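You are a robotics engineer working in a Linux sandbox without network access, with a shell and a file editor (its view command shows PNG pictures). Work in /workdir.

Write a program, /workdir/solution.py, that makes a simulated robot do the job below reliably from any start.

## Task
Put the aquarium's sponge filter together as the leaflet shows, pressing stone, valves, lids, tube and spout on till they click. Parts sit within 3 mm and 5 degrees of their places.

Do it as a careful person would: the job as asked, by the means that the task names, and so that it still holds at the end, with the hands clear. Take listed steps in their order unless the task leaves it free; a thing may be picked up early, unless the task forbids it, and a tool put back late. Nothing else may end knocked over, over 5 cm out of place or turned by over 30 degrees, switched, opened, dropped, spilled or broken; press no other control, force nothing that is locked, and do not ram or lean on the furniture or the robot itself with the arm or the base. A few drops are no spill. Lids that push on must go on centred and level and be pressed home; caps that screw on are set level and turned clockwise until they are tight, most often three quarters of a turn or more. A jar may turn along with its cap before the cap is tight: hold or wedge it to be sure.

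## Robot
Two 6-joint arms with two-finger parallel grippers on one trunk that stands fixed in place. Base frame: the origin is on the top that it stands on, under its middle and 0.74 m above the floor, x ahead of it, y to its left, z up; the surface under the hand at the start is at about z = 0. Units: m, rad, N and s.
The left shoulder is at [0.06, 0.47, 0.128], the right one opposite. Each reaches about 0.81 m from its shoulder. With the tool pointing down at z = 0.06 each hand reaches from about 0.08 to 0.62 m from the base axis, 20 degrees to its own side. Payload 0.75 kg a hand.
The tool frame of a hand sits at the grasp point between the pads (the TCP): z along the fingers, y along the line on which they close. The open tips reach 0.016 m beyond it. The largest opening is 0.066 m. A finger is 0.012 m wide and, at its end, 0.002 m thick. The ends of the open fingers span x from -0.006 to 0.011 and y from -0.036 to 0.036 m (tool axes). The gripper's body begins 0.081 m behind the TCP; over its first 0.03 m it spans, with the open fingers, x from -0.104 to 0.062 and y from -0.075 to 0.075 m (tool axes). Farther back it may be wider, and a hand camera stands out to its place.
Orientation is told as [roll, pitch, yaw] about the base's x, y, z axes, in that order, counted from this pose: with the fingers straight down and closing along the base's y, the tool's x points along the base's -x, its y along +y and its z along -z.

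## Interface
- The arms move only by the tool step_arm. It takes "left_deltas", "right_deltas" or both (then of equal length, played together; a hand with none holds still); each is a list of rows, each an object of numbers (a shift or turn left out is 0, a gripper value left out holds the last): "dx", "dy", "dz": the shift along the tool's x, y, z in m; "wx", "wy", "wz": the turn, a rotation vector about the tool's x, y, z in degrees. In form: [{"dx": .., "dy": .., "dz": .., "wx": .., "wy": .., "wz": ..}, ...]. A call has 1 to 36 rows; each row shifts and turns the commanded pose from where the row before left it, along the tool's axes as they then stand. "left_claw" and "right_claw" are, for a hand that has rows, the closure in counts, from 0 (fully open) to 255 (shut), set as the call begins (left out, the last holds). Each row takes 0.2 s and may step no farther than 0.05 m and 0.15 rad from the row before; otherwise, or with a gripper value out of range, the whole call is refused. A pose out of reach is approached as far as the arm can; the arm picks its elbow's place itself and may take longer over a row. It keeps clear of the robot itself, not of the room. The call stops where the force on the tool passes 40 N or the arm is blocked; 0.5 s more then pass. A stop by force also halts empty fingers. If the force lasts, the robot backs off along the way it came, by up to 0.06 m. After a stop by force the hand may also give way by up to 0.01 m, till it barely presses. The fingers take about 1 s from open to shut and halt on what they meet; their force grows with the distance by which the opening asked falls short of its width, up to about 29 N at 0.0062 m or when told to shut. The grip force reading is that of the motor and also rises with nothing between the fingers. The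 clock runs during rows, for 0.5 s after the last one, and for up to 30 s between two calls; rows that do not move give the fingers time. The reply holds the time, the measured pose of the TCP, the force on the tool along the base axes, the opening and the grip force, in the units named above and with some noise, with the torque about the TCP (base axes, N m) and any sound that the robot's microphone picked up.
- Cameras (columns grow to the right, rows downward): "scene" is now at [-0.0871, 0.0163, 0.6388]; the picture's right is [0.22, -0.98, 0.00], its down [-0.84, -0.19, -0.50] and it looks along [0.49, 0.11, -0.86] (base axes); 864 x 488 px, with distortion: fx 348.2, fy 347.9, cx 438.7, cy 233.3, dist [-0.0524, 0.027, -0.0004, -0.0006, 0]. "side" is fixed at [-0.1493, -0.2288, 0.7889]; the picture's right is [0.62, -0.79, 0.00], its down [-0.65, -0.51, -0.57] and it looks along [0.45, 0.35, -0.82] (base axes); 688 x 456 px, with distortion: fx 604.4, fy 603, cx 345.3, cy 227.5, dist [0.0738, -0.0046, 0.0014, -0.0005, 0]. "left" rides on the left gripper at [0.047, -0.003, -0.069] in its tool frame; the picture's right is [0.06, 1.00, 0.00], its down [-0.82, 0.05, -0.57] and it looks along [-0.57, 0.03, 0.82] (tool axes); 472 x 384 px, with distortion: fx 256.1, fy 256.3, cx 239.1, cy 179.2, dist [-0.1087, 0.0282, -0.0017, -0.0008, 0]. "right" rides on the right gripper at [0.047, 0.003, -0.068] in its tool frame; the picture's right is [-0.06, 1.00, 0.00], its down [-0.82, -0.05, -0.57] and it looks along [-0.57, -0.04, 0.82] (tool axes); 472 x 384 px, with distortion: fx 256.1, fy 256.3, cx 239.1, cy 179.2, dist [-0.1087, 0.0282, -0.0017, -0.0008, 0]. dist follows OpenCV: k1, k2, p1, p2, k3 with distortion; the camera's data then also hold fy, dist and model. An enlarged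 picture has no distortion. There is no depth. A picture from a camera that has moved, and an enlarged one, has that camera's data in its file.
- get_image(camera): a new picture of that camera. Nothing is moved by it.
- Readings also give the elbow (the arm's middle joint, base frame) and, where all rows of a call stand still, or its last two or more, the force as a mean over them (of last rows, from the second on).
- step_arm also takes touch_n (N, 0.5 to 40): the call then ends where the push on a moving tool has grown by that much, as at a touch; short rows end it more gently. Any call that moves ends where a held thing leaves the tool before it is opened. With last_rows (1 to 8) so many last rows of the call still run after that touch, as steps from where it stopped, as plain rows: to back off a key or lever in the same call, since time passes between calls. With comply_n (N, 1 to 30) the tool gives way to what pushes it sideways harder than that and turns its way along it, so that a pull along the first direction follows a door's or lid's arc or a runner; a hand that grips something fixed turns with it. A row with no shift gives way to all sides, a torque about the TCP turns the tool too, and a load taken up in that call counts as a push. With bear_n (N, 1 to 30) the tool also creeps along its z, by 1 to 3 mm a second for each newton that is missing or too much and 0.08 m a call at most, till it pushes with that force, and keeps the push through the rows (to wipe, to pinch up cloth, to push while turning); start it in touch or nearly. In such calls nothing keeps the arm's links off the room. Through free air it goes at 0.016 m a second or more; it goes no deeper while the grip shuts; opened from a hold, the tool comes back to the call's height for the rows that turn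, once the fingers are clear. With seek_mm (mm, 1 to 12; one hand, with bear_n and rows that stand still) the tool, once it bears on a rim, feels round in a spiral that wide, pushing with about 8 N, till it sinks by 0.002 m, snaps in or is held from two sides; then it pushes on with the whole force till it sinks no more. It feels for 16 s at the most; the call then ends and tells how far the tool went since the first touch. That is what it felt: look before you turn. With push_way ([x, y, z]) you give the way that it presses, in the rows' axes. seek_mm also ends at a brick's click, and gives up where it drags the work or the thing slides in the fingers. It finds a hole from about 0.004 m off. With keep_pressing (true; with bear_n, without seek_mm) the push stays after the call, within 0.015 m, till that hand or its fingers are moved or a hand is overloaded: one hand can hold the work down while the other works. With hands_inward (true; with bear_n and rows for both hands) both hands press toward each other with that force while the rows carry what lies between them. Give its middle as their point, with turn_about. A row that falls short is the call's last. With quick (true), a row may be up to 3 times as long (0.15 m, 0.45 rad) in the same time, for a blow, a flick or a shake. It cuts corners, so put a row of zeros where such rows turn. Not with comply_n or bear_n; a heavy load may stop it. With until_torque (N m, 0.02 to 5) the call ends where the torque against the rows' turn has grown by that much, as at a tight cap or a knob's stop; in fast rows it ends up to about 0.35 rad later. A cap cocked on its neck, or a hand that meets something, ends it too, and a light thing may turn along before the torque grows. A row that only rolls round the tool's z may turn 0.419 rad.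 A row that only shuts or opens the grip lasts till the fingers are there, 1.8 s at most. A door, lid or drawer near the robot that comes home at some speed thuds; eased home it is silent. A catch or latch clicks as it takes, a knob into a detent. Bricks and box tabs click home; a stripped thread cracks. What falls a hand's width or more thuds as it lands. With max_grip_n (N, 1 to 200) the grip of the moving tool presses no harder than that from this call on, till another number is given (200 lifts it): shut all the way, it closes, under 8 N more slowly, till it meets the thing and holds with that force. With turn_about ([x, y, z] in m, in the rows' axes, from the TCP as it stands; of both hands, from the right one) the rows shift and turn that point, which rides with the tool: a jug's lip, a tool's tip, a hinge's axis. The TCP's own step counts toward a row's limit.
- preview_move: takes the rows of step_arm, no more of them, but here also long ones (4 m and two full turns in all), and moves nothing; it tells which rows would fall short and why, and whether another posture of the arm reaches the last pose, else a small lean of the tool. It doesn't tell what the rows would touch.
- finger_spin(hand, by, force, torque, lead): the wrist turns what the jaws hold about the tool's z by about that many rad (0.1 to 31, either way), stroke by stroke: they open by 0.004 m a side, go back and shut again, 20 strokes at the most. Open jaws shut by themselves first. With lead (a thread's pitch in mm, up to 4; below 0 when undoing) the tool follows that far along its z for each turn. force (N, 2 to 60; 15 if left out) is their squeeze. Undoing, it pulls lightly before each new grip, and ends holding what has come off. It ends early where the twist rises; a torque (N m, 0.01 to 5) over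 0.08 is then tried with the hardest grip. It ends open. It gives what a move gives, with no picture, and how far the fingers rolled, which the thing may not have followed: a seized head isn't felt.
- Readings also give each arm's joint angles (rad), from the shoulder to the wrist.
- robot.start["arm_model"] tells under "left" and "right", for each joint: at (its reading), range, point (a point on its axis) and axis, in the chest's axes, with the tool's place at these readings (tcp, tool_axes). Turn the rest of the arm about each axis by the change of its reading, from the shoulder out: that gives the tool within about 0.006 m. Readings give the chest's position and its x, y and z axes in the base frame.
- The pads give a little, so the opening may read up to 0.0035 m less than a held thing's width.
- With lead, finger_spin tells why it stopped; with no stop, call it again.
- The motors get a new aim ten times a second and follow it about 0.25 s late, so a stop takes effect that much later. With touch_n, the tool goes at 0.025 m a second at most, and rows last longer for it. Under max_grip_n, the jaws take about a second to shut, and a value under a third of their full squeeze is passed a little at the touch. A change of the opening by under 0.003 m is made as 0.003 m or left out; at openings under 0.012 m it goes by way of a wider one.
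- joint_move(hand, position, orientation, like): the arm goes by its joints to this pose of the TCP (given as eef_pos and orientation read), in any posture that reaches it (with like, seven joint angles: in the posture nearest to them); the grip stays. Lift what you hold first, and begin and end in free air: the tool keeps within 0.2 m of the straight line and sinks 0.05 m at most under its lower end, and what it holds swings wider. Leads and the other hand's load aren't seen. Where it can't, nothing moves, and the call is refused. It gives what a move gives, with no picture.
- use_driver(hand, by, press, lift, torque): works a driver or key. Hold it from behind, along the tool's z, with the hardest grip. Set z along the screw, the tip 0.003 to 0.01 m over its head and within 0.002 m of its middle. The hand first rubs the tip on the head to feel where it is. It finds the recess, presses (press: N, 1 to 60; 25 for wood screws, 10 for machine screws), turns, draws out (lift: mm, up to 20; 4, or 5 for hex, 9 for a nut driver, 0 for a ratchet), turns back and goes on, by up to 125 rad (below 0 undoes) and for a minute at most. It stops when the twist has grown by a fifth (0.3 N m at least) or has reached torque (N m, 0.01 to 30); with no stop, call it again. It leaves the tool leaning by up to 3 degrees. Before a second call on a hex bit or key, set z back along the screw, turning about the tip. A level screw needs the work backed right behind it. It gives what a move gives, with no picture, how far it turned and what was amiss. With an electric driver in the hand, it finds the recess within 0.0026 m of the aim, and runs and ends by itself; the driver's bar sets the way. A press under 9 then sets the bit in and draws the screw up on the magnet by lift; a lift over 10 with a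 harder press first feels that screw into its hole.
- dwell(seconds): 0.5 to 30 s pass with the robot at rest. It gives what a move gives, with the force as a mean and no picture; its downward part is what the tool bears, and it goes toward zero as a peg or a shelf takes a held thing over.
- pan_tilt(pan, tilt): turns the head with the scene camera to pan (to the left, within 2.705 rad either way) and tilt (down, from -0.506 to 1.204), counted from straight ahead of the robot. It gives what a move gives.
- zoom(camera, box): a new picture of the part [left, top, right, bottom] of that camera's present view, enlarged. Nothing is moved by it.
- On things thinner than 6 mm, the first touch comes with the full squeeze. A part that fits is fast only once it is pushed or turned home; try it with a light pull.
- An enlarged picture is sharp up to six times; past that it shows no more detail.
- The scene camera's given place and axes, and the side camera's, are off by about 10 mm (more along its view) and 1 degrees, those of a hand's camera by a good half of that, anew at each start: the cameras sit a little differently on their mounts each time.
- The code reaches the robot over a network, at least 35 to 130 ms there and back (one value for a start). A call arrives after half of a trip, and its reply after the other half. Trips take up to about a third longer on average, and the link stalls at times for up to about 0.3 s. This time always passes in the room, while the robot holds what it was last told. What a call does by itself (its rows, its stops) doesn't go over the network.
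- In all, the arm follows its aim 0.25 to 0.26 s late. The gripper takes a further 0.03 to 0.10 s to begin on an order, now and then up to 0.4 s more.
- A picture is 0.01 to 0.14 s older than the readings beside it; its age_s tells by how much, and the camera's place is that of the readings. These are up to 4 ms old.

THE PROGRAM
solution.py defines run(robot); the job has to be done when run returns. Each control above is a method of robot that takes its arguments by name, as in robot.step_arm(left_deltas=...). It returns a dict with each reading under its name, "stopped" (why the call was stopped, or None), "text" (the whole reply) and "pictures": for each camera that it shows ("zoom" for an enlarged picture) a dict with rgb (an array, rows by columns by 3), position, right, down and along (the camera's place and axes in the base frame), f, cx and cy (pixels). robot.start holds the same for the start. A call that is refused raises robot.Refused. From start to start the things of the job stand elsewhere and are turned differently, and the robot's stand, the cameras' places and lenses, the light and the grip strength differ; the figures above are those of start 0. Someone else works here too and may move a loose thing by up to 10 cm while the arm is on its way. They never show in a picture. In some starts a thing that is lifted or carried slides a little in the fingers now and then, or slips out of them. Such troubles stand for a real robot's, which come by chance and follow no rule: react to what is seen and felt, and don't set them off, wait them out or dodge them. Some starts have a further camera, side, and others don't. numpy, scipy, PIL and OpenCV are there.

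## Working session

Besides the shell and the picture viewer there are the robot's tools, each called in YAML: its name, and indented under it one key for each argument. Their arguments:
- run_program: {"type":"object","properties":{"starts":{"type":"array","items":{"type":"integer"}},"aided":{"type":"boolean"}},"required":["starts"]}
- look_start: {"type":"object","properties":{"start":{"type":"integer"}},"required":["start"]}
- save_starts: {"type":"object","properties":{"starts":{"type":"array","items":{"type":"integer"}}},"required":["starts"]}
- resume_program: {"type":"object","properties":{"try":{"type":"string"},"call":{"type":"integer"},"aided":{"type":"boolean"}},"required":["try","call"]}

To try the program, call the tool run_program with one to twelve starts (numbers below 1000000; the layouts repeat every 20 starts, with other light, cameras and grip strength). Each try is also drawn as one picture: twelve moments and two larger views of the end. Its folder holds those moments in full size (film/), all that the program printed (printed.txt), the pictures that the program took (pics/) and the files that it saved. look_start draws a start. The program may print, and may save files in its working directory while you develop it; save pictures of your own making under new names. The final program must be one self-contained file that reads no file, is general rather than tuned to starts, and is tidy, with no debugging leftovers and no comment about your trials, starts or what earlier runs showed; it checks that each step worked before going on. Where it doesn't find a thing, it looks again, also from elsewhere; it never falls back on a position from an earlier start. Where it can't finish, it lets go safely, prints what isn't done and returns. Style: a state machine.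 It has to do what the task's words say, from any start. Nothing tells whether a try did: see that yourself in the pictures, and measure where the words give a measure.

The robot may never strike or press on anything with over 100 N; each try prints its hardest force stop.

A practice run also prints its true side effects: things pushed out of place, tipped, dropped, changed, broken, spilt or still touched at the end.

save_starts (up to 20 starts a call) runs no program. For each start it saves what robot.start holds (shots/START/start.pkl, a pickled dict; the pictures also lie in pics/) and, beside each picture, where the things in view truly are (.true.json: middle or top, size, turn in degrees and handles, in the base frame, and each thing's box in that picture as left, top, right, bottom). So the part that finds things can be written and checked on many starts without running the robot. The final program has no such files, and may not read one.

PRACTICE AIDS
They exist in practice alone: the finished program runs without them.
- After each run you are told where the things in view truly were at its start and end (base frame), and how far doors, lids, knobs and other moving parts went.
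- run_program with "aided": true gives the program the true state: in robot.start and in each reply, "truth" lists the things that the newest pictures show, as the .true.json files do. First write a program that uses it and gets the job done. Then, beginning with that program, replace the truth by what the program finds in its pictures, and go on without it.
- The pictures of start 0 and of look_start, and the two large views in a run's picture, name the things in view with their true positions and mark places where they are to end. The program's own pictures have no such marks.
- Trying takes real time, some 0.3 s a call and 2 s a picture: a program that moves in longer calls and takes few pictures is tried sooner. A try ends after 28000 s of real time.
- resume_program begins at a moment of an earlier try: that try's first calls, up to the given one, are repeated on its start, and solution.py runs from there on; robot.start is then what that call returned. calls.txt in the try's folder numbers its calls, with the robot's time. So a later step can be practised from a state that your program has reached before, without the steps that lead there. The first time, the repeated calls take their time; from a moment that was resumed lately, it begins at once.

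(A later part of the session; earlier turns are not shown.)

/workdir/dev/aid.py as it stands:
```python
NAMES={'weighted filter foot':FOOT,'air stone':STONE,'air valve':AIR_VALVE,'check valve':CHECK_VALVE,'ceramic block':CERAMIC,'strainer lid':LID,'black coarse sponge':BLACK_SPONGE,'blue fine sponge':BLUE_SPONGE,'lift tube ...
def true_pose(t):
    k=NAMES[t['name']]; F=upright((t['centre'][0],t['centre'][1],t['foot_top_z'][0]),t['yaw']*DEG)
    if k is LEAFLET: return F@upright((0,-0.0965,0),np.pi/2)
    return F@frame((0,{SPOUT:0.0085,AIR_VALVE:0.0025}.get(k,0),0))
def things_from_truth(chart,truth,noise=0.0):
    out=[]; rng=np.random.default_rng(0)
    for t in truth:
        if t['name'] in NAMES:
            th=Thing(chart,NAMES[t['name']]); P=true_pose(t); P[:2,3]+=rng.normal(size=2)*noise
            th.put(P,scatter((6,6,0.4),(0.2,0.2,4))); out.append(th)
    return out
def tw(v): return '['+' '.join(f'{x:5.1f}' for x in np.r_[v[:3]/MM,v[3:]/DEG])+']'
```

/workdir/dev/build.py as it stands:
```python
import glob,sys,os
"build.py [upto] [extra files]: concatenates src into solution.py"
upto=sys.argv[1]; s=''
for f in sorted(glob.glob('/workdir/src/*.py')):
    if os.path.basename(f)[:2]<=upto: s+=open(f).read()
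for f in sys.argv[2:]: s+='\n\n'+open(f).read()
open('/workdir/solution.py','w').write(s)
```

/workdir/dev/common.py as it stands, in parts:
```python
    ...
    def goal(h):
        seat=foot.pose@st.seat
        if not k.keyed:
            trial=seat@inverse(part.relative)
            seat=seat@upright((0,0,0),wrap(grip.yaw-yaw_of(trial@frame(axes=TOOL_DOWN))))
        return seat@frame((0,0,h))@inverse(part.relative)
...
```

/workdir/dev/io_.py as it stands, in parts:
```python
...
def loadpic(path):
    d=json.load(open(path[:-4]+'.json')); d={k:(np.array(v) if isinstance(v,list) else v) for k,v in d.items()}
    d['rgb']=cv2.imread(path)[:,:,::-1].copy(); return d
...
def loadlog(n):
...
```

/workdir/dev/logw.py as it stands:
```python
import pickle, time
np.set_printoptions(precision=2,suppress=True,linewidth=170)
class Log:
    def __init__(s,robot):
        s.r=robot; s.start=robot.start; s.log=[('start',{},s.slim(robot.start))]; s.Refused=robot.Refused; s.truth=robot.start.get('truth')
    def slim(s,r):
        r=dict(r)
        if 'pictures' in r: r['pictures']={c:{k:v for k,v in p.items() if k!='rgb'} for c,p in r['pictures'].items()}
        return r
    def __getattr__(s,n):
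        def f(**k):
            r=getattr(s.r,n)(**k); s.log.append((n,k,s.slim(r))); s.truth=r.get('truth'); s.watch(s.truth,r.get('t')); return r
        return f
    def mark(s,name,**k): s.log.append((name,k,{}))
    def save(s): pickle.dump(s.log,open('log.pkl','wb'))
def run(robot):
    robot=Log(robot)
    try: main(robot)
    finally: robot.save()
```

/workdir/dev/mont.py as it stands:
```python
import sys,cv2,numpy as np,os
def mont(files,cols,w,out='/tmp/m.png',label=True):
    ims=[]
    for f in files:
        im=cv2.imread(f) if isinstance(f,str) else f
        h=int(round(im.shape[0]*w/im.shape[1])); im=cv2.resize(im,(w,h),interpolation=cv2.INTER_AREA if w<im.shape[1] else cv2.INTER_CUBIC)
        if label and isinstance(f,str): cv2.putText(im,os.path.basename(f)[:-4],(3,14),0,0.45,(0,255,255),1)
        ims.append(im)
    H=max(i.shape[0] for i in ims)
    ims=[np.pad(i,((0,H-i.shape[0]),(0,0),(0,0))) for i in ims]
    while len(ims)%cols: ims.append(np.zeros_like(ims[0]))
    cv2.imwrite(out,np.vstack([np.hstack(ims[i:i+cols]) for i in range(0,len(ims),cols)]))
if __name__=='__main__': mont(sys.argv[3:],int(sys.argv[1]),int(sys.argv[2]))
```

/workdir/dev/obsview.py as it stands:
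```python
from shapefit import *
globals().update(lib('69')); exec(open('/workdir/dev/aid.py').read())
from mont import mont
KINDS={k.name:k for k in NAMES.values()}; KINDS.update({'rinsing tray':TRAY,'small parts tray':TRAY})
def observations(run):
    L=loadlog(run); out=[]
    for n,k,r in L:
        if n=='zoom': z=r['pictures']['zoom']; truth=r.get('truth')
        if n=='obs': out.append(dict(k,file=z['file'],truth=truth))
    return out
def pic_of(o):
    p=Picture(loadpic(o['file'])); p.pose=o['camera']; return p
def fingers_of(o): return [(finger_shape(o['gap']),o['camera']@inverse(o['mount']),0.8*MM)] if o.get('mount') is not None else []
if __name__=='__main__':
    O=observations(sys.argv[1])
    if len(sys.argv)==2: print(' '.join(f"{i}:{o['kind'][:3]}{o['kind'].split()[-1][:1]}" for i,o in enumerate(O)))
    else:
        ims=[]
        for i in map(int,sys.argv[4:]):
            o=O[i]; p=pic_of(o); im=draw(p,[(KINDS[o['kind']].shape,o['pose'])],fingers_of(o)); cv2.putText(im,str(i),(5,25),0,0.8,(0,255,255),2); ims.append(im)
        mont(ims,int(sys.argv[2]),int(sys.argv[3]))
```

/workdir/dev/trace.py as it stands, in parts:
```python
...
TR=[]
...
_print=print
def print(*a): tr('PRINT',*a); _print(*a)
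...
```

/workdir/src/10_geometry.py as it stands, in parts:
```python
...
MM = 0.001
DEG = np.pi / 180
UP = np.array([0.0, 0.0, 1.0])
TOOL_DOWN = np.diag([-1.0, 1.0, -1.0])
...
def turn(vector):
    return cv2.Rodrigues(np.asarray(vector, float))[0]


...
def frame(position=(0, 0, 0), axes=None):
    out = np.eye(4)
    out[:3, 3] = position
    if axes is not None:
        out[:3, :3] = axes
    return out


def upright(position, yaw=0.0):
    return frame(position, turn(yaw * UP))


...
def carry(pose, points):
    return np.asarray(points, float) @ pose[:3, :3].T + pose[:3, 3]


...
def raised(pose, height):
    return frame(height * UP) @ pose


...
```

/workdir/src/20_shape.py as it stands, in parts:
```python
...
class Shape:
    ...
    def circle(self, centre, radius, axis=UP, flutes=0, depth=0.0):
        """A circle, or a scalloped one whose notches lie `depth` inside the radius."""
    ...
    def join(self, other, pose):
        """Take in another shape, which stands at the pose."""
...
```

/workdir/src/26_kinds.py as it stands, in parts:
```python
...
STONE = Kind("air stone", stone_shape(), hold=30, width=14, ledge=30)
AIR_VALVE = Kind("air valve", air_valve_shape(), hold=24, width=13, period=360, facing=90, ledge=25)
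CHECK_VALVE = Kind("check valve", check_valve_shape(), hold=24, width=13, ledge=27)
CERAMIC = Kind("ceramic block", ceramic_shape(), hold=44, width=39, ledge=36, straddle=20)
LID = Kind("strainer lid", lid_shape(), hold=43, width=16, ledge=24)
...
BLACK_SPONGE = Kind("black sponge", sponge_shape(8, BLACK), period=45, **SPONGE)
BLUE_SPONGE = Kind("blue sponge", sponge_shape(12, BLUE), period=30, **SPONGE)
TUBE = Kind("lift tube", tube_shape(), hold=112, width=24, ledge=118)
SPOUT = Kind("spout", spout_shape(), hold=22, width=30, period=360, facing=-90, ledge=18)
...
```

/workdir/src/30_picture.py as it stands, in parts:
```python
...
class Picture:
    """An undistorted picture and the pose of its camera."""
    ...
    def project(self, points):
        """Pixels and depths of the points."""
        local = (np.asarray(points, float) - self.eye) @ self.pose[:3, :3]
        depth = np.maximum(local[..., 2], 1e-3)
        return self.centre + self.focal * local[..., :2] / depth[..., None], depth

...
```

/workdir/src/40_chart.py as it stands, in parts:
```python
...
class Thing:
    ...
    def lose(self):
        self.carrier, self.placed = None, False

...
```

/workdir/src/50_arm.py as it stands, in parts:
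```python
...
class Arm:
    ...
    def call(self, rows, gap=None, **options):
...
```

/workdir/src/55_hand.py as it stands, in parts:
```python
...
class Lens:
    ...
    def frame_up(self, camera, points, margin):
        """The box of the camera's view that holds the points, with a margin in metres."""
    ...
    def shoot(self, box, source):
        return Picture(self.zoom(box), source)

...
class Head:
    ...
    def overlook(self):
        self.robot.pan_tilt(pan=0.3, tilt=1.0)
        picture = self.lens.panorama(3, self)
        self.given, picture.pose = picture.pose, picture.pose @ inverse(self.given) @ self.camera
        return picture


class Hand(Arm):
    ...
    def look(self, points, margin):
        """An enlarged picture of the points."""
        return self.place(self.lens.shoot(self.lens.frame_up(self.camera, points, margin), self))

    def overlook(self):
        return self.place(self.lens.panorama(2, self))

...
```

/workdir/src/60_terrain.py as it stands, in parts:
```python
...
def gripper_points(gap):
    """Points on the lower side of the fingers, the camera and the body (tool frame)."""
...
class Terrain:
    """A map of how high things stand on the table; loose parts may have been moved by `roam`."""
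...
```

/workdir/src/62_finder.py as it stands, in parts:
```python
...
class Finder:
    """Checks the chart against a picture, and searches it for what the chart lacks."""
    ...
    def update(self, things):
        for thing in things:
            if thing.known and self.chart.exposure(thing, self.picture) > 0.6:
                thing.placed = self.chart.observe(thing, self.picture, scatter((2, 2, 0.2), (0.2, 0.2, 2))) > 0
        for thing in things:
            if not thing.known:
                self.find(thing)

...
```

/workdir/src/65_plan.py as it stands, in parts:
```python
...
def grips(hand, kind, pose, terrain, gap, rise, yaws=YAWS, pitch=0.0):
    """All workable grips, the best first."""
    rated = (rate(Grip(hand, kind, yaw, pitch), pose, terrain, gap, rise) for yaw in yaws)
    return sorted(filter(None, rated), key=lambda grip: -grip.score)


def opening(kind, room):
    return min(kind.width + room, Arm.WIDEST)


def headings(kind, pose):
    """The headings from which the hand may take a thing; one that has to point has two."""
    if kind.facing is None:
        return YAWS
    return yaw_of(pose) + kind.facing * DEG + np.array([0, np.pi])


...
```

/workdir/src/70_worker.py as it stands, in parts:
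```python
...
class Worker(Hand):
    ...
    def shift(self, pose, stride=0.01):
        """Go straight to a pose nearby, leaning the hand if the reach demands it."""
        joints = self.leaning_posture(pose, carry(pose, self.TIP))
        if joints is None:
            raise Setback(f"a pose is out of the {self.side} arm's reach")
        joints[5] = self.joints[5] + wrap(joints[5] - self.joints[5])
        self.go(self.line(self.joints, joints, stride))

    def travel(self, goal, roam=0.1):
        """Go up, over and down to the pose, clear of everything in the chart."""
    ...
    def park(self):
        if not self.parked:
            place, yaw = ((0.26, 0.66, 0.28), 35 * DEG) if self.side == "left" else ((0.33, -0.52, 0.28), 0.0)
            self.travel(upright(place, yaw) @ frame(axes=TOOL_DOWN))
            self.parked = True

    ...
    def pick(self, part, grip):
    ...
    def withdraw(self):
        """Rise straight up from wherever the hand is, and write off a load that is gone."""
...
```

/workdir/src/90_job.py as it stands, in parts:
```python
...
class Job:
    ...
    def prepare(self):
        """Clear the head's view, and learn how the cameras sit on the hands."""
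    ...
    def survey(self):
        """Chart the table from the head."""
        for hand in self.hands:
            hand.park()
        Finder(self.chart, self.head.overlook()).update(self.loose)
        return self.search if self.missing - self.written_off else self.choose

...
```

View /workdir/runs/018_start47/film.png

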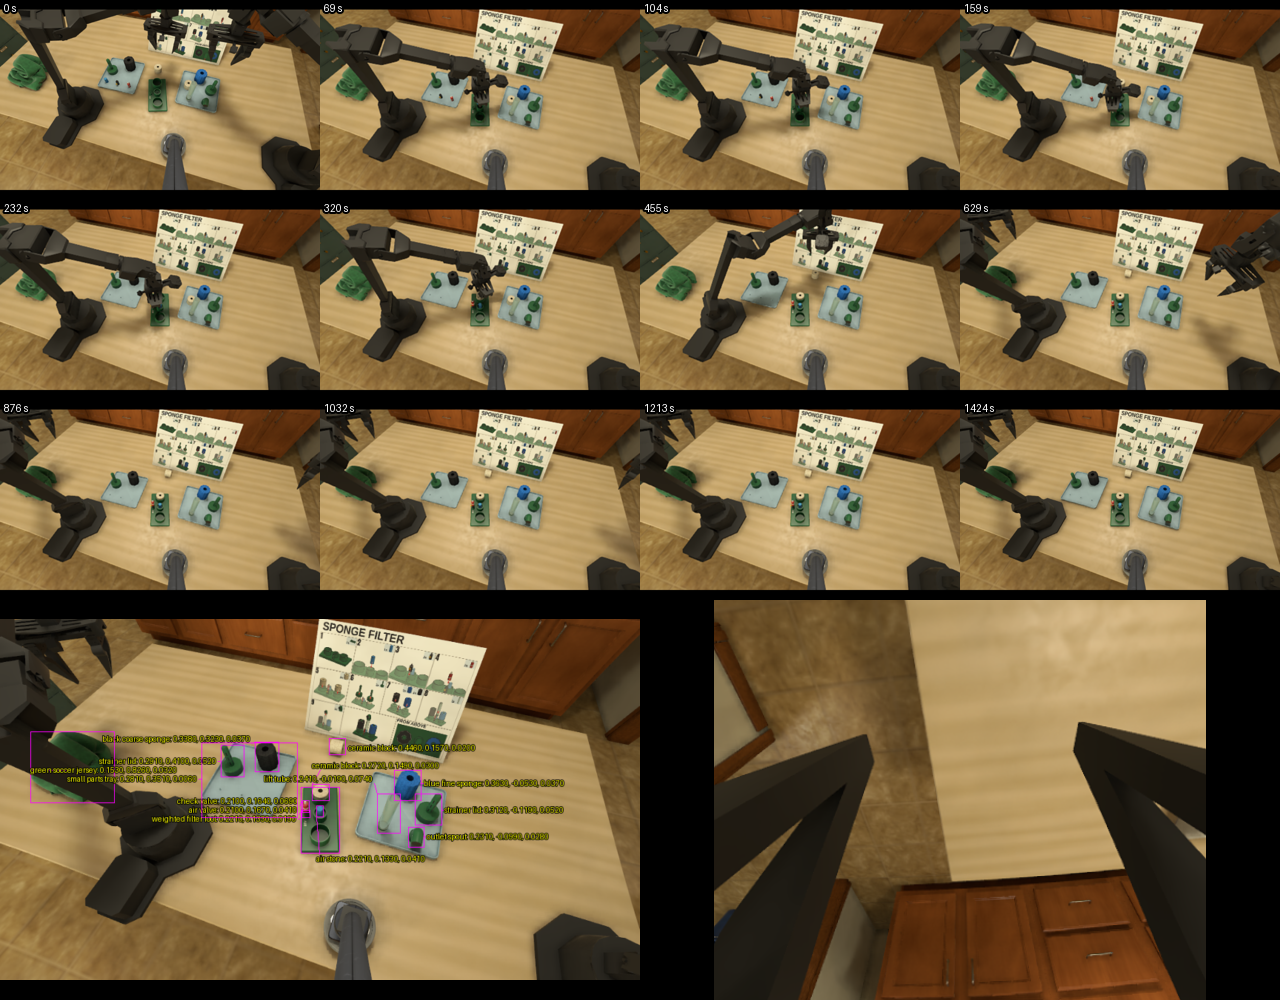

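```bash
cd /workdir; sed -n '275,298p;312,322p;338,356p' runs/018_start47/trace.txt | cut -c1-170; python3 - <<'E'
import pickle, numpy as np
np.set_printoptions(precision=3,suppress=True,linewidth=160)
L=[e for e in pickle.load(open('/workdir/runs/018_start47/log.pkl','rb'))[1:] if e[2]]
for i in list(range(289,297))+list(range(318,327)):
    n,k,r=L[i]
    c=[(t['centre'],t['tilt']) for t in r.get('truth') or [] if t['name']=='ceramic block' and abs(t['centre'][0]-0.272)>0.005]
    print(i+1,n,len(k.get('left_deltas',[])),r.get('t'),r.get('left_eef_pos'),r.get('left_finger_gap'),r.get('left_finger_force'),c)
print(L[324][2]['text'][:600]); print(np.array([[row.get(a,0) for a in 'dx dy dz wx wy wz'.split()] for row in L[324][1]['left_deltas']]))
E
```

```text
== choose ceramic block t=344 call=252
   plan left take -105/35 (-2.7) leave -60 (-1.9) spot [370. 120.   0.]
== fetch ceramic block t=344 call=252
   travel -> None (2) tip [333.07  89.84 171.14] F [ 0.1 -1.6  3.5] gap 48.5  
   spread -> None (1) tip [333.06  90.28 170.71] F [-1.3  1.7 -1.9] gap 61.4  
     obs109 ceramic block  n=193 sup=0.73 tint=0.94 sur= 0.4 d=[  1.5   0.7  -0.1  -0.1  -0.2   0.1] ok=True
   travel -> None (1) tip [307.24  -2.5   41.2 ] F [-2.3  1.7  1.8] gap 61.4  
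     obs110 ceramic block  n=176 sup=0.78 tint=0.93 sur= 0.2 d=[ -0.2   0.2  -0.5  -0.2  -0.1   0.1] ok=True
   settle -> True (2) tip [313.44  -3.09  45.42] F [-1.9  3.1 -3.9] gap 61.4  
     obs111 ceramic block  n=173 sup=0.79 tint=0.92 sur= 0.1 d=[ -0.1  -0.1   0.1  -0.0   0.1   0.0] ok=True
   settle -> True (1) tip [311.82  -4.59  31.81] F [ 0.1 -2.3  1.8] gap 61.4  
     obs112 ceramic block  n=158 sup=0.84 tint=0.91 sur= 0.6 d=[ -0.1   0.3  -0.1   0.2   0.4   0.5] ok=True
   pick -> None (14) tip [309.99  -2.35  48.35] F [-0.1  0.4 -6.4] gap 38.7  
== relay ceramic block t=381 call=266
   travel -> None (2) tip [369.79 116.39  46.78] F [ 1.4 -1.6  4.7] gap 38.7  
     obs113 ceramic block  n=158 sup=0.84 tint=0.90 sur= 0.1 d=[  0.0  -0.1  -0.1   0.0   0.1   0.0] ok=True
   settle -> True (1) tip [370.3  116.56  36.51] F [ 0.6 -0.9  4.7] gap 38.7  
   bear(0.5) -> True (1) tip [371.59 117.57  29.85] F [ 1.9 -1.7  4.5] gap 38.7  
   bear(0.5) -> True (1) tip [372.37 117.24  28.47] F [1.3 0.3 7. ] gap 38.7  
   bear(0.5) -> True (1) tip [372.53 116.79  28.5 ] F [-1.6  2.4  8.6] gap 38.7  
   bear(0.5) -> True (1) tip [372.63 116.7   28.5 ] F [-1.4  1.8  7.8] gap 38.7  
   bear(0) -> True (1) tip [372.17 116.9   28.44] F [-0.6  0.8 -3.5] gap 38.7  
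   spread -> None (1) tip [373.03 116.12  29.29] F [ 1.  -2.2 -0.4] gap 48.6  
     obs114 ceramic block  n=178 sup=0.66 tint=0.86 sur= 0.3 d=[  0.7  -0.3   0.6  -0.1   0.2   0.0] ok=True
== choose ceramic block t=409 call=290
   plan left take -45/0 (-0.0) leave -75 (-7.8) spot None
== fetch ceramic block t=409 call=290
   travel -> None (2) tip [371.32 120.73 171.56] F [ 11.8 -12.1   4.2] gap 48.6  
   spread -> None (1) tip [370.49 120.21 171.57] F [ 10.7 -11.2   2.4] gap 60.6  
     obs126 ceramic block  n=194 sup=0.63 tint=0.87 sur= 1.0 d=[  0.4   0.1  -0.0  -0.2  -0.5  -0.0] ok=True
   travel -> None (1) tip [374.66 119.77  44.32] F [ 1.7 -1.7  3.9] gap 60.6  
     obs127 ceramic block  n=193 sup=0.05 tint=1.00 sur= 0.1 d=[ -0.3   0.2  -0.3   0.1   0.0  -0.0] ok=False
     obs127 ceramic block  n=194 sup=0.07 tint=1.00 sur= 3.5 d=[ -4.4  -6.5   0.4   0.0   0.0  -0.0] ok=False
PRINT Setback: the ceramic block is not where it was
== recover ceramic block t=426 call=296
   find ceramic block True [455.62 119.94  -0.05] -0 0.65/0.92 0.38/0.98 0.36/1.00 T(451,118,b0,tilt0,yaw-36)
== choose ceramic block t=439 call=310
   plan left take -165/0 (-0.3) leave -75 (-7.8) spot None
== fetch ceramic block t=439 call=310
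   travel -> None (2) tip [456.09 120.55 170.67] F [-4.8  2.9  0.2] gap 60.6  
   spread -> None (1) tip [455.99 120.64 170.47] F [-3.9  4.5  0.5] gap 60.6  
     obs140 ceramic block  n=193 sup=0.73 tint=0.88 sur= 0.7 d=[  0.7  -1.3   0.9  -0.2   0.1  -0.0] ok=True
   travel -> None (1) tip [458.24 122.95  37.12] F [ 0.5 -3.2  4.7] gap 60.6  
     obs141 ceramic block  n=195 sup=0.66 tint=0.88 sur= 0.7 d=[  0.4   0.8   0.6  -0.2  -0.0  -0.0] ok=True
   settle -> True (2) tip [457.86 120.42  37.98] F [ 11.5 -10.1  -1.6] gap 60.6  
     obs142 ceramic block  n=194 sup=0.70 tint=0.88 sur= 0.6 d=[  0.3   0.0  -0.2  -0.1  -0.1  -0.0] ok=True
   settle -> True (1) tip [456.29 120.85  28.23] F [-6.5  6.4  0.7] gap 60.6  
     obs143 ceramic block  n=182 sup=0.72 tint=0.88 sur= 0.6 d=[  0.1  -0.2   0.2  -0.2   0.0  -0.0] ok=True
   pick -> None (14) at [-266.61   82.97    3.94] tilt 0.5 T(448,120,b15,tilt1,yaw-36) F [-0.5 -0.1 -6.3] gap 38.2  
== thread ceramic block t=468 call=324
   !! left ['heard: thud'] stopped in row 9 (left hand): the held thing left the tool; the commanded pose is now the measured one
PRINT Setback: the left arm was stopped: stopped in row 9 (left hand): the held thing left the tool; the commanded pose is now the measured one
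== recover ceramic block t=471 call=325
   spread -> None (1) tip [452.34 122.94 190.88] F [ 6.8 -6.5  4.9] gap 9.9  
290 zoom 0 None None None None [([0.367, 0.117, 0.018], 0)]
291 step_arm 24 420.3 [0.3761, 0.1174, 0.225] 0.0486 0.0 [([0.367, 0.117, 0.018], 0)]
292 step_arm 5 421.9 [0.3701, 0.1145, 0.1864] 0.0486 0.1 [([0.367, 0.117, 0.018], 0)]
293 step_arm 3 423.3 [0.3693, 0.114, 0.1864] 0.0606 0.0 [([0.367, 0.117, 0.018], 0)]
294 zoom 0 None None None None [([0.367, 0.117, 0.018], 0)]
295 step_arm 11 426.3 [0.372, 0.1143, 0.0593] 0.0606 0.1 [([0.451, 0.118, 0.018], 0)]
296 zoom 0 None None None None [([0.451, 0.118, 0.018], 0)]
297 step_arm 2 427.8 [0.3718, 0.1145, 0.0589] 0.0606 0.0 [([0.451, 0.118, 0.018], 0)]
319 step_arm 2 463.0 [0.4486, 0.1167, 0.0453] 0.0606 0.0 [([0.451, 0.118, 0.018], 0)]
320 zoom 0 None None None None [([0.451, 0.118, 0.018], 0)]
321 step_arm 3 464.6 [0.4484, 0.116, 0.044] 0.0606 0.0 [([0.451, 0.118, 0.018], 0)]
322 step_arm 5 466.6 [0.4477, 0.1164, 0.044] 0.0382 28.8 [([0.45, 0.118, 0.018], 0)]
323 step_arm 4 468.0 [0.4458, 0.1177, 0.0592] 0.0382 29.2 [([0.448, 0.12, 0.034], 1)]
324 zoom 0 None None None None [([0.448, 0.12, 0.034], 1)]
325 step_arm 24 471.3 [0.4449, 0.1185, 0.2065] 0.0 23.1 [([0.446, 0.157, 0.02], 90)]
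326 step_arm 2 472.2 [0.4449, 0.1185, 0.2065] 0.0 22.4 [([0.446, 0.157, 0.02], 90)]
327 step_arm 3 473.6 [0.4452, 0.1176, 0.2066] 0.0099 0.1 [([0.446, 0.157, 0.02], 90)]
t: 471.3
left_eef_pos: [0.4449, 0.1185, 0.2065]
left_orientation: [-0.007, 0.028, -2.885]
left_ft_force: [-0.1, -0.3, 0.2]
left_wrist_torque: [-0.07, 0.04, -0.1]
left_finger_gap: 0.0
left_finger_force: 23.1
left_joint angles: [0.75, 0.649, 0.0, 0.668, -0.03, 1.813, -2.143]
left_elbow: [0.227, 0.3141, 0.3311]
right_eef_pos: [0.3322, -0.5209, 0.2737]
right_orientation: [0.024, 0.004, -0.004]
right_ft_force: [0.7, 0.1, -0.5]
right_wrist_torque: [0.03, 0.01, -0.01]
right_finger_gap: 0.0659
right_finger_force: 0.2
right_joint angles: [-0.201, -0.257, 0.0, 1.695, 0.023, 1.714, -0.195]
right_elbow: [
[[ 0.    -0.    -0.017  0.027 -0.068 -0.066]
 [ 0.    -0.    -0.018 -0.009 -0.017 -0.057]
 [ 0.    -0.    -0.018 -0.003 -0.009 -0.05 ]
 [ 0.    -0.    -0.018 -0.001 -0.004 -0.046]
 [ 0.     0.    -0.009  0.857 -0.535 -0.023]
 [ 0.    -0.    -0.018  0.04   0.059 -0.057]
 [ 0.001 -0.001 -0.018  0.066  0.099 -0.083]
 [ 0.001 -0.001 -0.018  0.063  0.095 -0.109]
 [-0.017 -0.004 -0.005 -0.665  0.068 -4.671]
 [-0.013 -0.004 -0.    -0.099 -0.007 -4.489]
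 [-0.013 -0.005 -0.    -0.089  0.006 -4.494]
 [-0.012 -0.006 -0.    -0.088  0.004 -4.495]
 [-0.012 -0.007 -0.    -0.087 -0.002 -4.495]
 [-0.011 -0.008 -0.    -0.087 -0.01  -4.494]
 [-0.01  -0.009 -0.    -0.085 -0.018 -4.494]
 [-0.01  -0.01  -0.    -0.083 -0.026 -4.494]
 [-0.009 -0.011 -0.    -0.079 -0.034 -4.493]
 [-0.008 -0.011 -0.    -0.075 -0.042 -4.493]
 [-0.007 -0.012 -0.    -0.077 -0.037 -4.493]
 [-0.006 -0.012 -0.    -0.082 -0.031 -4.492]
 [-0.005 -0.013 -0.    -0.088 -0.029 -4.49 ]
 [-0.004 -0.013 -0.    -0.092 -0.033 -4.489]
 [ 0.     0.     0.     0.     0.     0.   ]
 [ 0.     0.     0.     0.     0.     0.   ]]
```

```bash
cd /workdir; grep -n -E "^==|!!|PRINT|find " runs/018_start49/trace.txt | cut -c1-170 | awk '/choose spout/{f=1} f' | head -24; grep -n "plan " runs/018_start49/trace.txt | tail -16 | head -4;  grep -n -B3 -A22 "PRINT" runs/018_start48/trace.txt | grep -E "PRINT|find|plan|ceramic" | cut -c1-150; cat dev/moves.py; python3 dev/moves.py 18_47 18_48 18_49 18_50 | grep -v sponge
```

```text
737:== choose spout t=948 call=716
739:== fetch spout t=948 call=716
751:== relay spout t=978 call=732
761:== survey spout t=992 call=742
768:== choose spout t=1002 call=754
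770:== fetch spout t=1002 call=754
771:PRINT Setback: the left arm finds no free way
772:== recover spout t=1002 call=754
773:== survey spout t=1002 call=754
779:== choose spout t=1012 call=764
781:== fetch spout t=1012 call=764
782:PRINT Setback: the left arm finds no free way
783:== recover spout t=1012 call=764
784:== survey spout t=1012 call=764
790:== choose spout t=1022 call=774
792:== fetch spout t=1022 call=774
793:PRINT Setback: the left arm finds no free way
794:== recover spout t=1022 call=774
795:== survey spout t=1022 call=774
801:== choose spout t=1033 call=784
803:== fetch spout t=1033 call=784
804:PRINT Setback: the left arm finds no free way
805:== recover spout t=1033 call=784
806:== survey spout t=1033 call=784
675:   plan left take -75/0 (-3.0) leave -135 (-0.2) spot None
738:   plan right take -1/0 (-0.2) leave 60 (-0.2) spot [110. -50.   0.]
769:   plan left take -121/0 (-0.8) leave -50 (-3.4) spot None
780:   plan left take -121/0 (-0.8) leave -50 (-3.4) spot None
306-     obs125 ceramic block  n=195 sup=0.07 tint=1.00 sur= 0.6 d=[ -0.6  -0.4   0.8  -0.0  -0.0  -0.0] ok=False
307-     obs125 ceramic block  n=196 sup=0.09 tint=1.00 sur= 7.9 d=[ -1.4 -11.3   1.1   0.0   0.0  -0.0] ok=False
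308:PRINT Setback: the ceramic block is not where it was
309-== recover ceramic block t=419 call=271
310-== survey ceramic block t=424 call=273
321-     obs135 ceramic block  n=203 sup=0.05 tint=1.00 sur= 0.0 d=[  0.1   0.0   0.0   0.0   0.0  -0.0] ok=False
322-     obs135 ceramic block  n=203 sup=0.07 tint=1.00 sur= 1.2 d=[  0.8  -2.1   0.0   0.0   0.0   0.0] ok=False
324-     obs137 ceramic block  n=203 sup=0.71 tint=0.92 sur= 0.1 d=[ -0.1  -0.0   0.1  -0.0   0.1  -0.0] ok=True
325-   find ceramic block True [439.85 100.27   0.01] -0 0.71/0.92 0.39/0.98 0.38/0.97 T(443,101,b0,tilt0,yaw-29)
326-== choose ceramic block t=432 call=285
327-   plan left take -90/0 (-0.1) leave -15 (-7.8) spot None
328-== fetch ceramic block t=432 call=285
"moves.py RUN...: jumps of things that no hand is near, from the logged truth"
import sys,pickle,glob,numpy as np
from scipy.optimize import linear_sum_assignment as lsa
np.set_printoptions(precision=3,suppress=True,linewidth=200)
PARTS=('weighted filter foot','air stone','air valve','check valve','ceramic block','strainer lid','black coarse sponge','blue fine sponge','lift tube','outlet spout','rinsing tray','small parts tray')
for run in sys.argv[1:]:
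    a,b=run.split('_'); L=pickle.load(open(f'/workdir/runs/{int(a):03d}_start{b}/log.pkl','rb'))
    last={}; hands={}; n=0; t=0
    for name,k,r in L:
        if not r: continue
        n+=1; prev=dict(hands); t=r.get('t',t)
        for s in('left','right'):
            if s+'_eef_pos' in r: hands[s]=(np.array(r[s+'_eef_pos']),r[s+'_finger_gap'],r[s+'_finger_force'])
        for p in PARTS:
            xs=[x for x in r.get('truth') or [] if x['name']==p]; old=last.setdefault(p,[]); cap=2 if p in PARTS[4:6] else 1
            if not xs: continue
            D=np.array([[np.linalg.norm(np.subtract(x['centre'],o[0]['centre'])) for o in old]+[0.03]*(cap-len(old)) for x in xs])
            for i,j in zip(*lsa(D)):
                x=xs[i]
                if j>=len(old): old.append((x,t,dict(hands))); continue
                o,t0,h0=old[j]; c=np.array(x['centre'])
                held=lambda hs,c:any(np.linalg.norm(h[0]-c)<0.07 and h[2]>1.5 for h in hs.values())
                if (D[i,j]>0.006 or abs(x['tilt']-o['tilt'])>10) and not held(hands,c):
                    near=min(h0.values(),key=lambda h:np.linalg.norm(h[0]-o['centre']))[0]; now=min(hands.values(),key=lambda h:np.linalg.norm(h[0]-o['centre']))[0]
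                    print(run,f"call {n-1} t {t0}->{t} {p} {o['centre']} yaw {o['yaw']} -> {x['centre']} yaw {x['yaw']} tilt {x['tilt']} | hand-thing before {near-o['centre']} now {now-o['centre']}",'WAS HELD' if held(h0,np.array(o['centre'])) else '')
                old[j]=(x,t,dict(hands))
18_47 call 295 t 423.3->426.3 ceramic block [0.367, 0.117, 0.018] yaw -45.0 -> [0.451, 0.118, 0.018] yaw -36.0 tilt 0 | hand-thing before [ 0.002 -0.003  0.168] now [ 0.005 -0.003  0.041] 
18_47 call 325 t 468.0->471.3 ceramic block [0.448, 0.12, 0.034] yaw -36.0 -> [0.446, 0.157, 0.02] yaw 1.0 tilt 90 | hand-thing before [-0.002 -0.002  0.025] now [-0.003 -0.002  0.172] WAS HELD
18_48 call 270 t 415.4->418.6 ceramic block [0.415, 0.172, 0.018] yaw -32.0 -> [0.443, 0.101, 0.018] yaw -29.0 tilt 0 | hand-thing before [ 0.003 -0.005  0.171] now [ 0.002 -0.005  0.042] 
```

```bash
cd /workdir; cp -r src bak/src_018; python3 - <<'E'
import pickle, numpy as np
L=pickle.load(open('/workdir/runs/018_start47/log.pkl','rb'))
print([t for t in [e for e in L if e[2] and e[2].get('truth')][330][2]['truth'] if t['name']=='ceramic block'])
m=L[0][2]['arm_model']['left']; print(m['range']); print(np.round(m['point'],3),np.round(m['axis'],2),m['tcp'])
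E
cat > dev/exp_drop.py <<'E'
def main(robot):
    global ROBOT,JOB
    ROBOT=robot; JOB=job=Job(robot); rng=np.random.default_rng(int(abs(robot.start['left_eef_pos'][0])*1e4))
    try:
        job.prepare(); job.survey(); L,R=job.hands
        if GEOM:
            for yaw,pitch in ((90,0),(90,45),(90,-45),(0,0),(-90,0)):
                L.travel(frame((0.22,0.14,0.27),turn(yaw*DEG*UP)@turn((0,-pitch*DEG,0))@TOOL_DOWN))
                for name,src in (('scene',job.head),):
                    pts=carry(L.pose,gripper_points(0.066)); p=src.lens.shoot(src.lens.frame_up(src.camera,pts,0.04),src)
                    ROBOT.mark('geom',tool=L.pose,camera=src.camera)
            L.park()
        for kind in (STONE,AIR_VALVE,CHECK_VALVE,CERAMIC,SPOUT,BLACK_SPONGE,LID,TUBE,BLUE_SPONGE):
          try:
            parts=[p for p in job.loose if p.known and p.kind is kind]
            opts=[(g,p) for p in parts for h in job.hands for g in grips(h,kind,p.pose,Terrain([t for t in job.chart.known if t is not p]),opening(kind,22*MM),20*MM,headings(kind,p.pose))[:1]]
            if not opts: continue
            g,p=max(opts,key=lambda o:o[0].score); h=g.hand; h.pick(p,g)
            a=h.pose; share=rng.choice([0,0.3,0.6]); z=rng.choice([0.05,0.14]); goal=raised(a,z); goal[:2,3]+=share*(job.foot.middle-a[:3,3])[:2]
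            if share: h.travel(raised(goal,0.02),roam=0)
            else: h.shift(goal)
            before=p.pose
            h.call([{'dz':-0.012,'dx':0.008*share}]*4,gap=0.066); h.load=None; p.lose(); h.call([{}]*6); h.withdraw(); h.park()
            job.head.overlook()
            c=[t for t in ROBOT.truth if NAMES.get(t['name']) is kind]
            t=min(c,key=lambda t:np.linalg.norm(np.array(t['centre'][:2])-before[:2,3])) if c else None
            print(kind.name,'from',before[:3,3].round(3),'->',t and (t['centre'],t['tilt']))
            ROBOT.mark('drop',kind=kind.name,truth=ROBOT.truth,camera=job.head.camera,others=[(x.kind.name,x.pose) for x in job.chart.known])
            if t:
                for yaw in (0,120):
                    c=np.array(t['centre']); h.travel(upright((c[0],c[1],0.19),yaw*DEG)@frame(axes=TOOL_DOWN))
                    h.look(c+np.array([[1,1,1],[-1,-1,-1],[1,-1,0],[-1,1,0]])*kind.extent*0.7,0.012); ROBOT.mark('near',kind=kind.name,camera=h.camera,truth=ROBOT.truth)
                h.park()
            Finder(job.chart,job.head.overlook()).update([x for x in job.loose if x.known])
          except Setback as e:
            print(kind.name,e)
            for h in job.hands: h.withdraw(); h.park()
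    except Exception: _print(traceback.format_exc()[-600:])
    finally: open('trace.txt','w').write('\n'.join(TR)+'\n')
GEOM=True
E
python3 dev/build.py 99 dev/logw.py dev/aid.py dev/trace.py dev/exp_drop.py; python3 -c "import solution"
```

```text
[{'name': 'ceramic block', 'centre': [0.272, 0.149, 0.03], 'size': [0.039, 0.039, 0.036], 'yaw': 125.0, 'tilt': 0, 'foot_top_z': [0.012, 0.048]}, {'name': 'ceramic block', 'centre': [0.446, 0.157, 0.02], 'size': [0.039, 0.039, 0.036], 'yaw': 1.0, 'tilt': 90, 'foot_top_z': [-0.007, 0.047]}]
[[-3.05433, 3.05433], [-1.81514, 1.22173], [0.0, 0.0], [0.03491, 3.10669], [-3.05433, 3.05433], [-1.8326, 2.19911], [-3.05433, 3.05433]]
[[ 0.06   0.47  -0.048]
 [ 0.06   0.47   0.   ]
 [ 0.06   0.47   0.   ]
 [ 0.146  0.361  0.272]
 [ 0.27   0.204  0.281]
 [ 0.332  0.125  0.285]
 [ 0.33   0.127  0.18 ]] [[ 0.    0.   -1.  ]
 [ 0.79  0.62  0.  ]
 [ 0.    0.    0.  ]
 [ 0.79  0.62  0.  ]
 [-0.62  0.78 -0.04]
 [ 0.79  0.62 -0.  ]
 [ 0.02 -0.02  1.  ]] [0.3287, 0.1288, 0.0853]
```

run_program:
  starts: [51,52]
  aided: true

```text
start 51: the program ran to its end; ended at 574 s after 376 calls; force stops 0; side effects: none; picture: runs/019_start51/film.png
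truly, at the start (base frame, m): weighted filter foot middle [0.242, 0.105, 0.019], turned -158.0 degrees; ceramic block middle [0.295, 0.292, 0.022], turned -90.0 degrees; black coarse sponge middle [0.352, 0.342, 0.037], turned -90.0 degrees; ceramic block middle [0.305, -0.037, 0.022], turned -90.0 degrees; blue fine sponge middle [0.362, -0.087, 0.037], turned -90.0 degrees; strainer lid middle [0.303, 0.408, 0.052], turned -90.0 degrees; strainer lid middle [0.312, -0.153, 0.052], turned -90.0 degrees; air stone middle [0.231, 0.413, 0.019], turned -90.0 degrees; lift tube middle [0.24, -0.055, 0.074], turned -90.0 degrees; outlet spout middle [0.231, -0.135, 0.028], turned -90.0 degrees; air valve middle [0.228, 0.351, 0.021], turned -90.0 degrees; check valve middle [0.23, 0.289, 0.023], turned -90.0 degrees; rinsing tray middle [0.3, -0.095, 0.011], turned -90.0 degrees; filter leaflet middle [0.597, 0.201, 0.133], turned -76.0 degrees; small parts tray middle [0.291, 0.351, 0.006], turned -90.0 degrees
truly, at the end (base frame, m): weighted filter foot middle [0.242, 0.105, 0.019], turned -158.0 degrees; ceramic block middle [0.272, 0.191, 0.018], turned 72.0 degrees; black coarse sponge middle [0.316, 0.333, 0.031], turned 90.0 degrees; ceramic block middle [0.304, -0.038, 0.022], turned -90.0 degrees; blue fine sponge middle [0.352, 0.041, 0.026], turned -84.0 degrees; strainer lid middle [0.309, 0.421, 0.052], turned -90.0 degrees; strainer lid middle [0.312, -0.154, 0.052], turned -90.0 degrees; air stone middle [0.216, 0.31, 0.011], turned -31.0 degrees; lift tube middle [0.266, -0.071, 0.017], turned -175.0 degrees; outlet spout middle [0.231, -0.137, 0.028], turned -89.0 degrees; air valve middle [0.233, 0.377, 0.011], turned 73.0 degrees; check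 valve middle [0.121, 0.161, 0.007], turned -55.0 degrees; green soccer jersey middle [0.153, 0.826, 0.032], its own corners (two of the hem, then the upper outer ends) [[0.161, 0.808, 0.021], [0.167, 0.829, 0.001], [0.093, 0.845, 0.001], [0.257, 0.85, 0.007]], the middle of its top edge [0.156, 0.888, 0.001], 19% lying open; small parts tray middle [0.289, 0.352, 0.006], turned -91.0 degrees
air stone from [0.25 0.32 0.1 ] -> ([0.217, 0.309, 0.011], 90)
air valve from [0.24 0.36 0.17] -> ([0.234, 0.376, 0.011], 90)
check valve from [0.25 0.18 0.1 ] -> ([0.236, 0.182, 0.019], 0)
check valve the left arm finds no free way
ceramic block from [0.29 0.24 0.1 ] -> ([0.272, 0.191, 0.018], 180)
ceramic block the left arm finds no free way
black sponge from [0.33 0.28 0.09] -> ([0.316, 0.333, 0.03], 90)
strainer lid from [0.31 0.41 0.08] -> ([0.309, 0.421, 0.052], 0)
lift tube from [ 0.25 -0.01  0.1 ] -> ([0.266, -0.071, 0.017], 90)
blue sponge from [0.3  0.04 0.19] -> ([0.352, 0.041, 0.026], 90)

start 52: the program ran to its end; ended at 564 s after 370 calls; force stops 0; side effects: none; picture: runs/019_start52/film.png
truly, at the start (base frame, m): weighted filter foot middle [0.17, 0.06, 0.019], turned -4.0 degrees; ceramic block middle [0.35, 0.078, 0.018], turned -91.0 degrees; black coarse sponge middle [0.312, 0.297, 0.037], turned -90.0 degrees; ceramic block middle [0.255, -0.087, 0.022], turned -90.0 degrees; blue fine sponge middle [0.312, -0.137, 0.037], turned -90.0 degrees; strainer lid middle [0.262, 0.363, 0.052], turned -90.0 degrees; strainer lid middle [0.262, -0.203, 0.052], turned -90.0 degrees; air stone middle [0.19, 0.367, 0.019], turned -90.0 degrees; lift tube middle [0.19, -0.105, 0.074], turned -90.0 degrees; outlet spout middle [0.181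, -0.185, 0.028], turned -90.0 degrees; air valve middle [0.187, 0.305, 0.021], turned -90.0 degrees; check valve middle [0.19, 0.243, 0.023], turned -90.0 degrees; rinsing tray middle [0.25, -0.145, 0.011], turned -90.0 degrees; filter leaflet middle [0.564, 0.122, 0.133], turned -95.0 degrees; small parts tray middle [0.25, 0.305, 0.006], turned -90.0 degrees
truly, at the end (base frame, m): weighted filter foot middle [0.17, 0.06, 0.019], turned -4.0 degrees; ceramic block middle [0.289, 0.082, 0.018], turned -90.0 degrees; black coarse sponge middle [0.377, 0.107, 0.027], turned 143.0 degrees; ceramic block middle [0.254, -0.088, 0.022], turned -90.0 degrees; blue fine sponge middle [0.312, -0.138, 0.037], turned -90.0 degrees; strainer lid middle [0.237, 0.117, 0.024], turned -174.0 degrees; strainer lid middle [0.262, -0.204, 0.052], turned -90.0 degrees; air stone middle [0.187, 0.27, 0.019], turned -84.0 degrees; lift tube middle [0.172, -0.123, 0.041], turned -83.0 degrees; outlet spout middle [0.182, -0.189, 0.028], turned -85.0 degrees; air valve middle [0.174, 0.178, 0.007], turned 92.0 degrees; check valve middle [0.206, 0.267, 0.011], turned 174.0 degrees; green soccer jersey middle [0.103, 0.776, 0.032], its own corners (two of the hem, then the upper outer ends) [[0.111, 0.758, 0.021], [0.117, 0.779, 0.001], [0.042, 0.795, 0.001], [0.207, 0.8, 0.007]], the middle of its top edge [0.106, 0.838, 0.001], 19% lying open
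air stone from [0.19 0.27 0.1 ] -> ([0.187, 0.278, 0.019], 0)
air stone the left arm finds no free way
air valve from [0.18 0.15 0.09] -> ([0.182, 0.178, 0.008], 90)
check valve from [0.19 0.18 0.1 ] -> ([0.209, 0.223, 0.011], 90)
check valve the left arm finds no free way
ceramic block from [0.3  0.07 0.18] -> ([0.289, 0.082, 0.018], 0)
ceramic block the left arm finds no free way
black sponge from [0.23 0.15 0.19] -> ([0.377, 0.107, 0.027], 90)
strainer lid from [0.21 0.18 0.1 ] -> ([0.237, 0.117, 0.024], 96)
strainer lid the left arm finds no free way
lift tube from [ 0.19 -0.06  0.19] -> ([0.172, -0.124, 0.041], 69)
blue sponge from [ 0.32 -0.14  0.17] -> ([0.312, -0.138, 0.037], 0)
```

```bash
cd /workdir/dev; cat > geom.py <<'E'
from obsview import *
L=loadlog('19_51'); ims=[]
for n,k,r in L:
    if n=='zoom': z=r['pictures']['zoom']
    if n=='geom':
        p=Picture(loadpic(z['file'])); p.pose=k['camera']; im=cv2.cvtColor((255*(p.rgb/255.)**0.6).astype(np.uint8),cv2.COLOR_RGB2BGR)
        for u in p.project(carry(k['tool'],gripper_points(0.066)))[0]: cv2.circle(im,tuple(int(round(x)) for x in u),1,(0,0,255),-1)
        ims.append(im)
mont(ims,2,860)
E
python3 geom.py
```

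```text
(no output)
```

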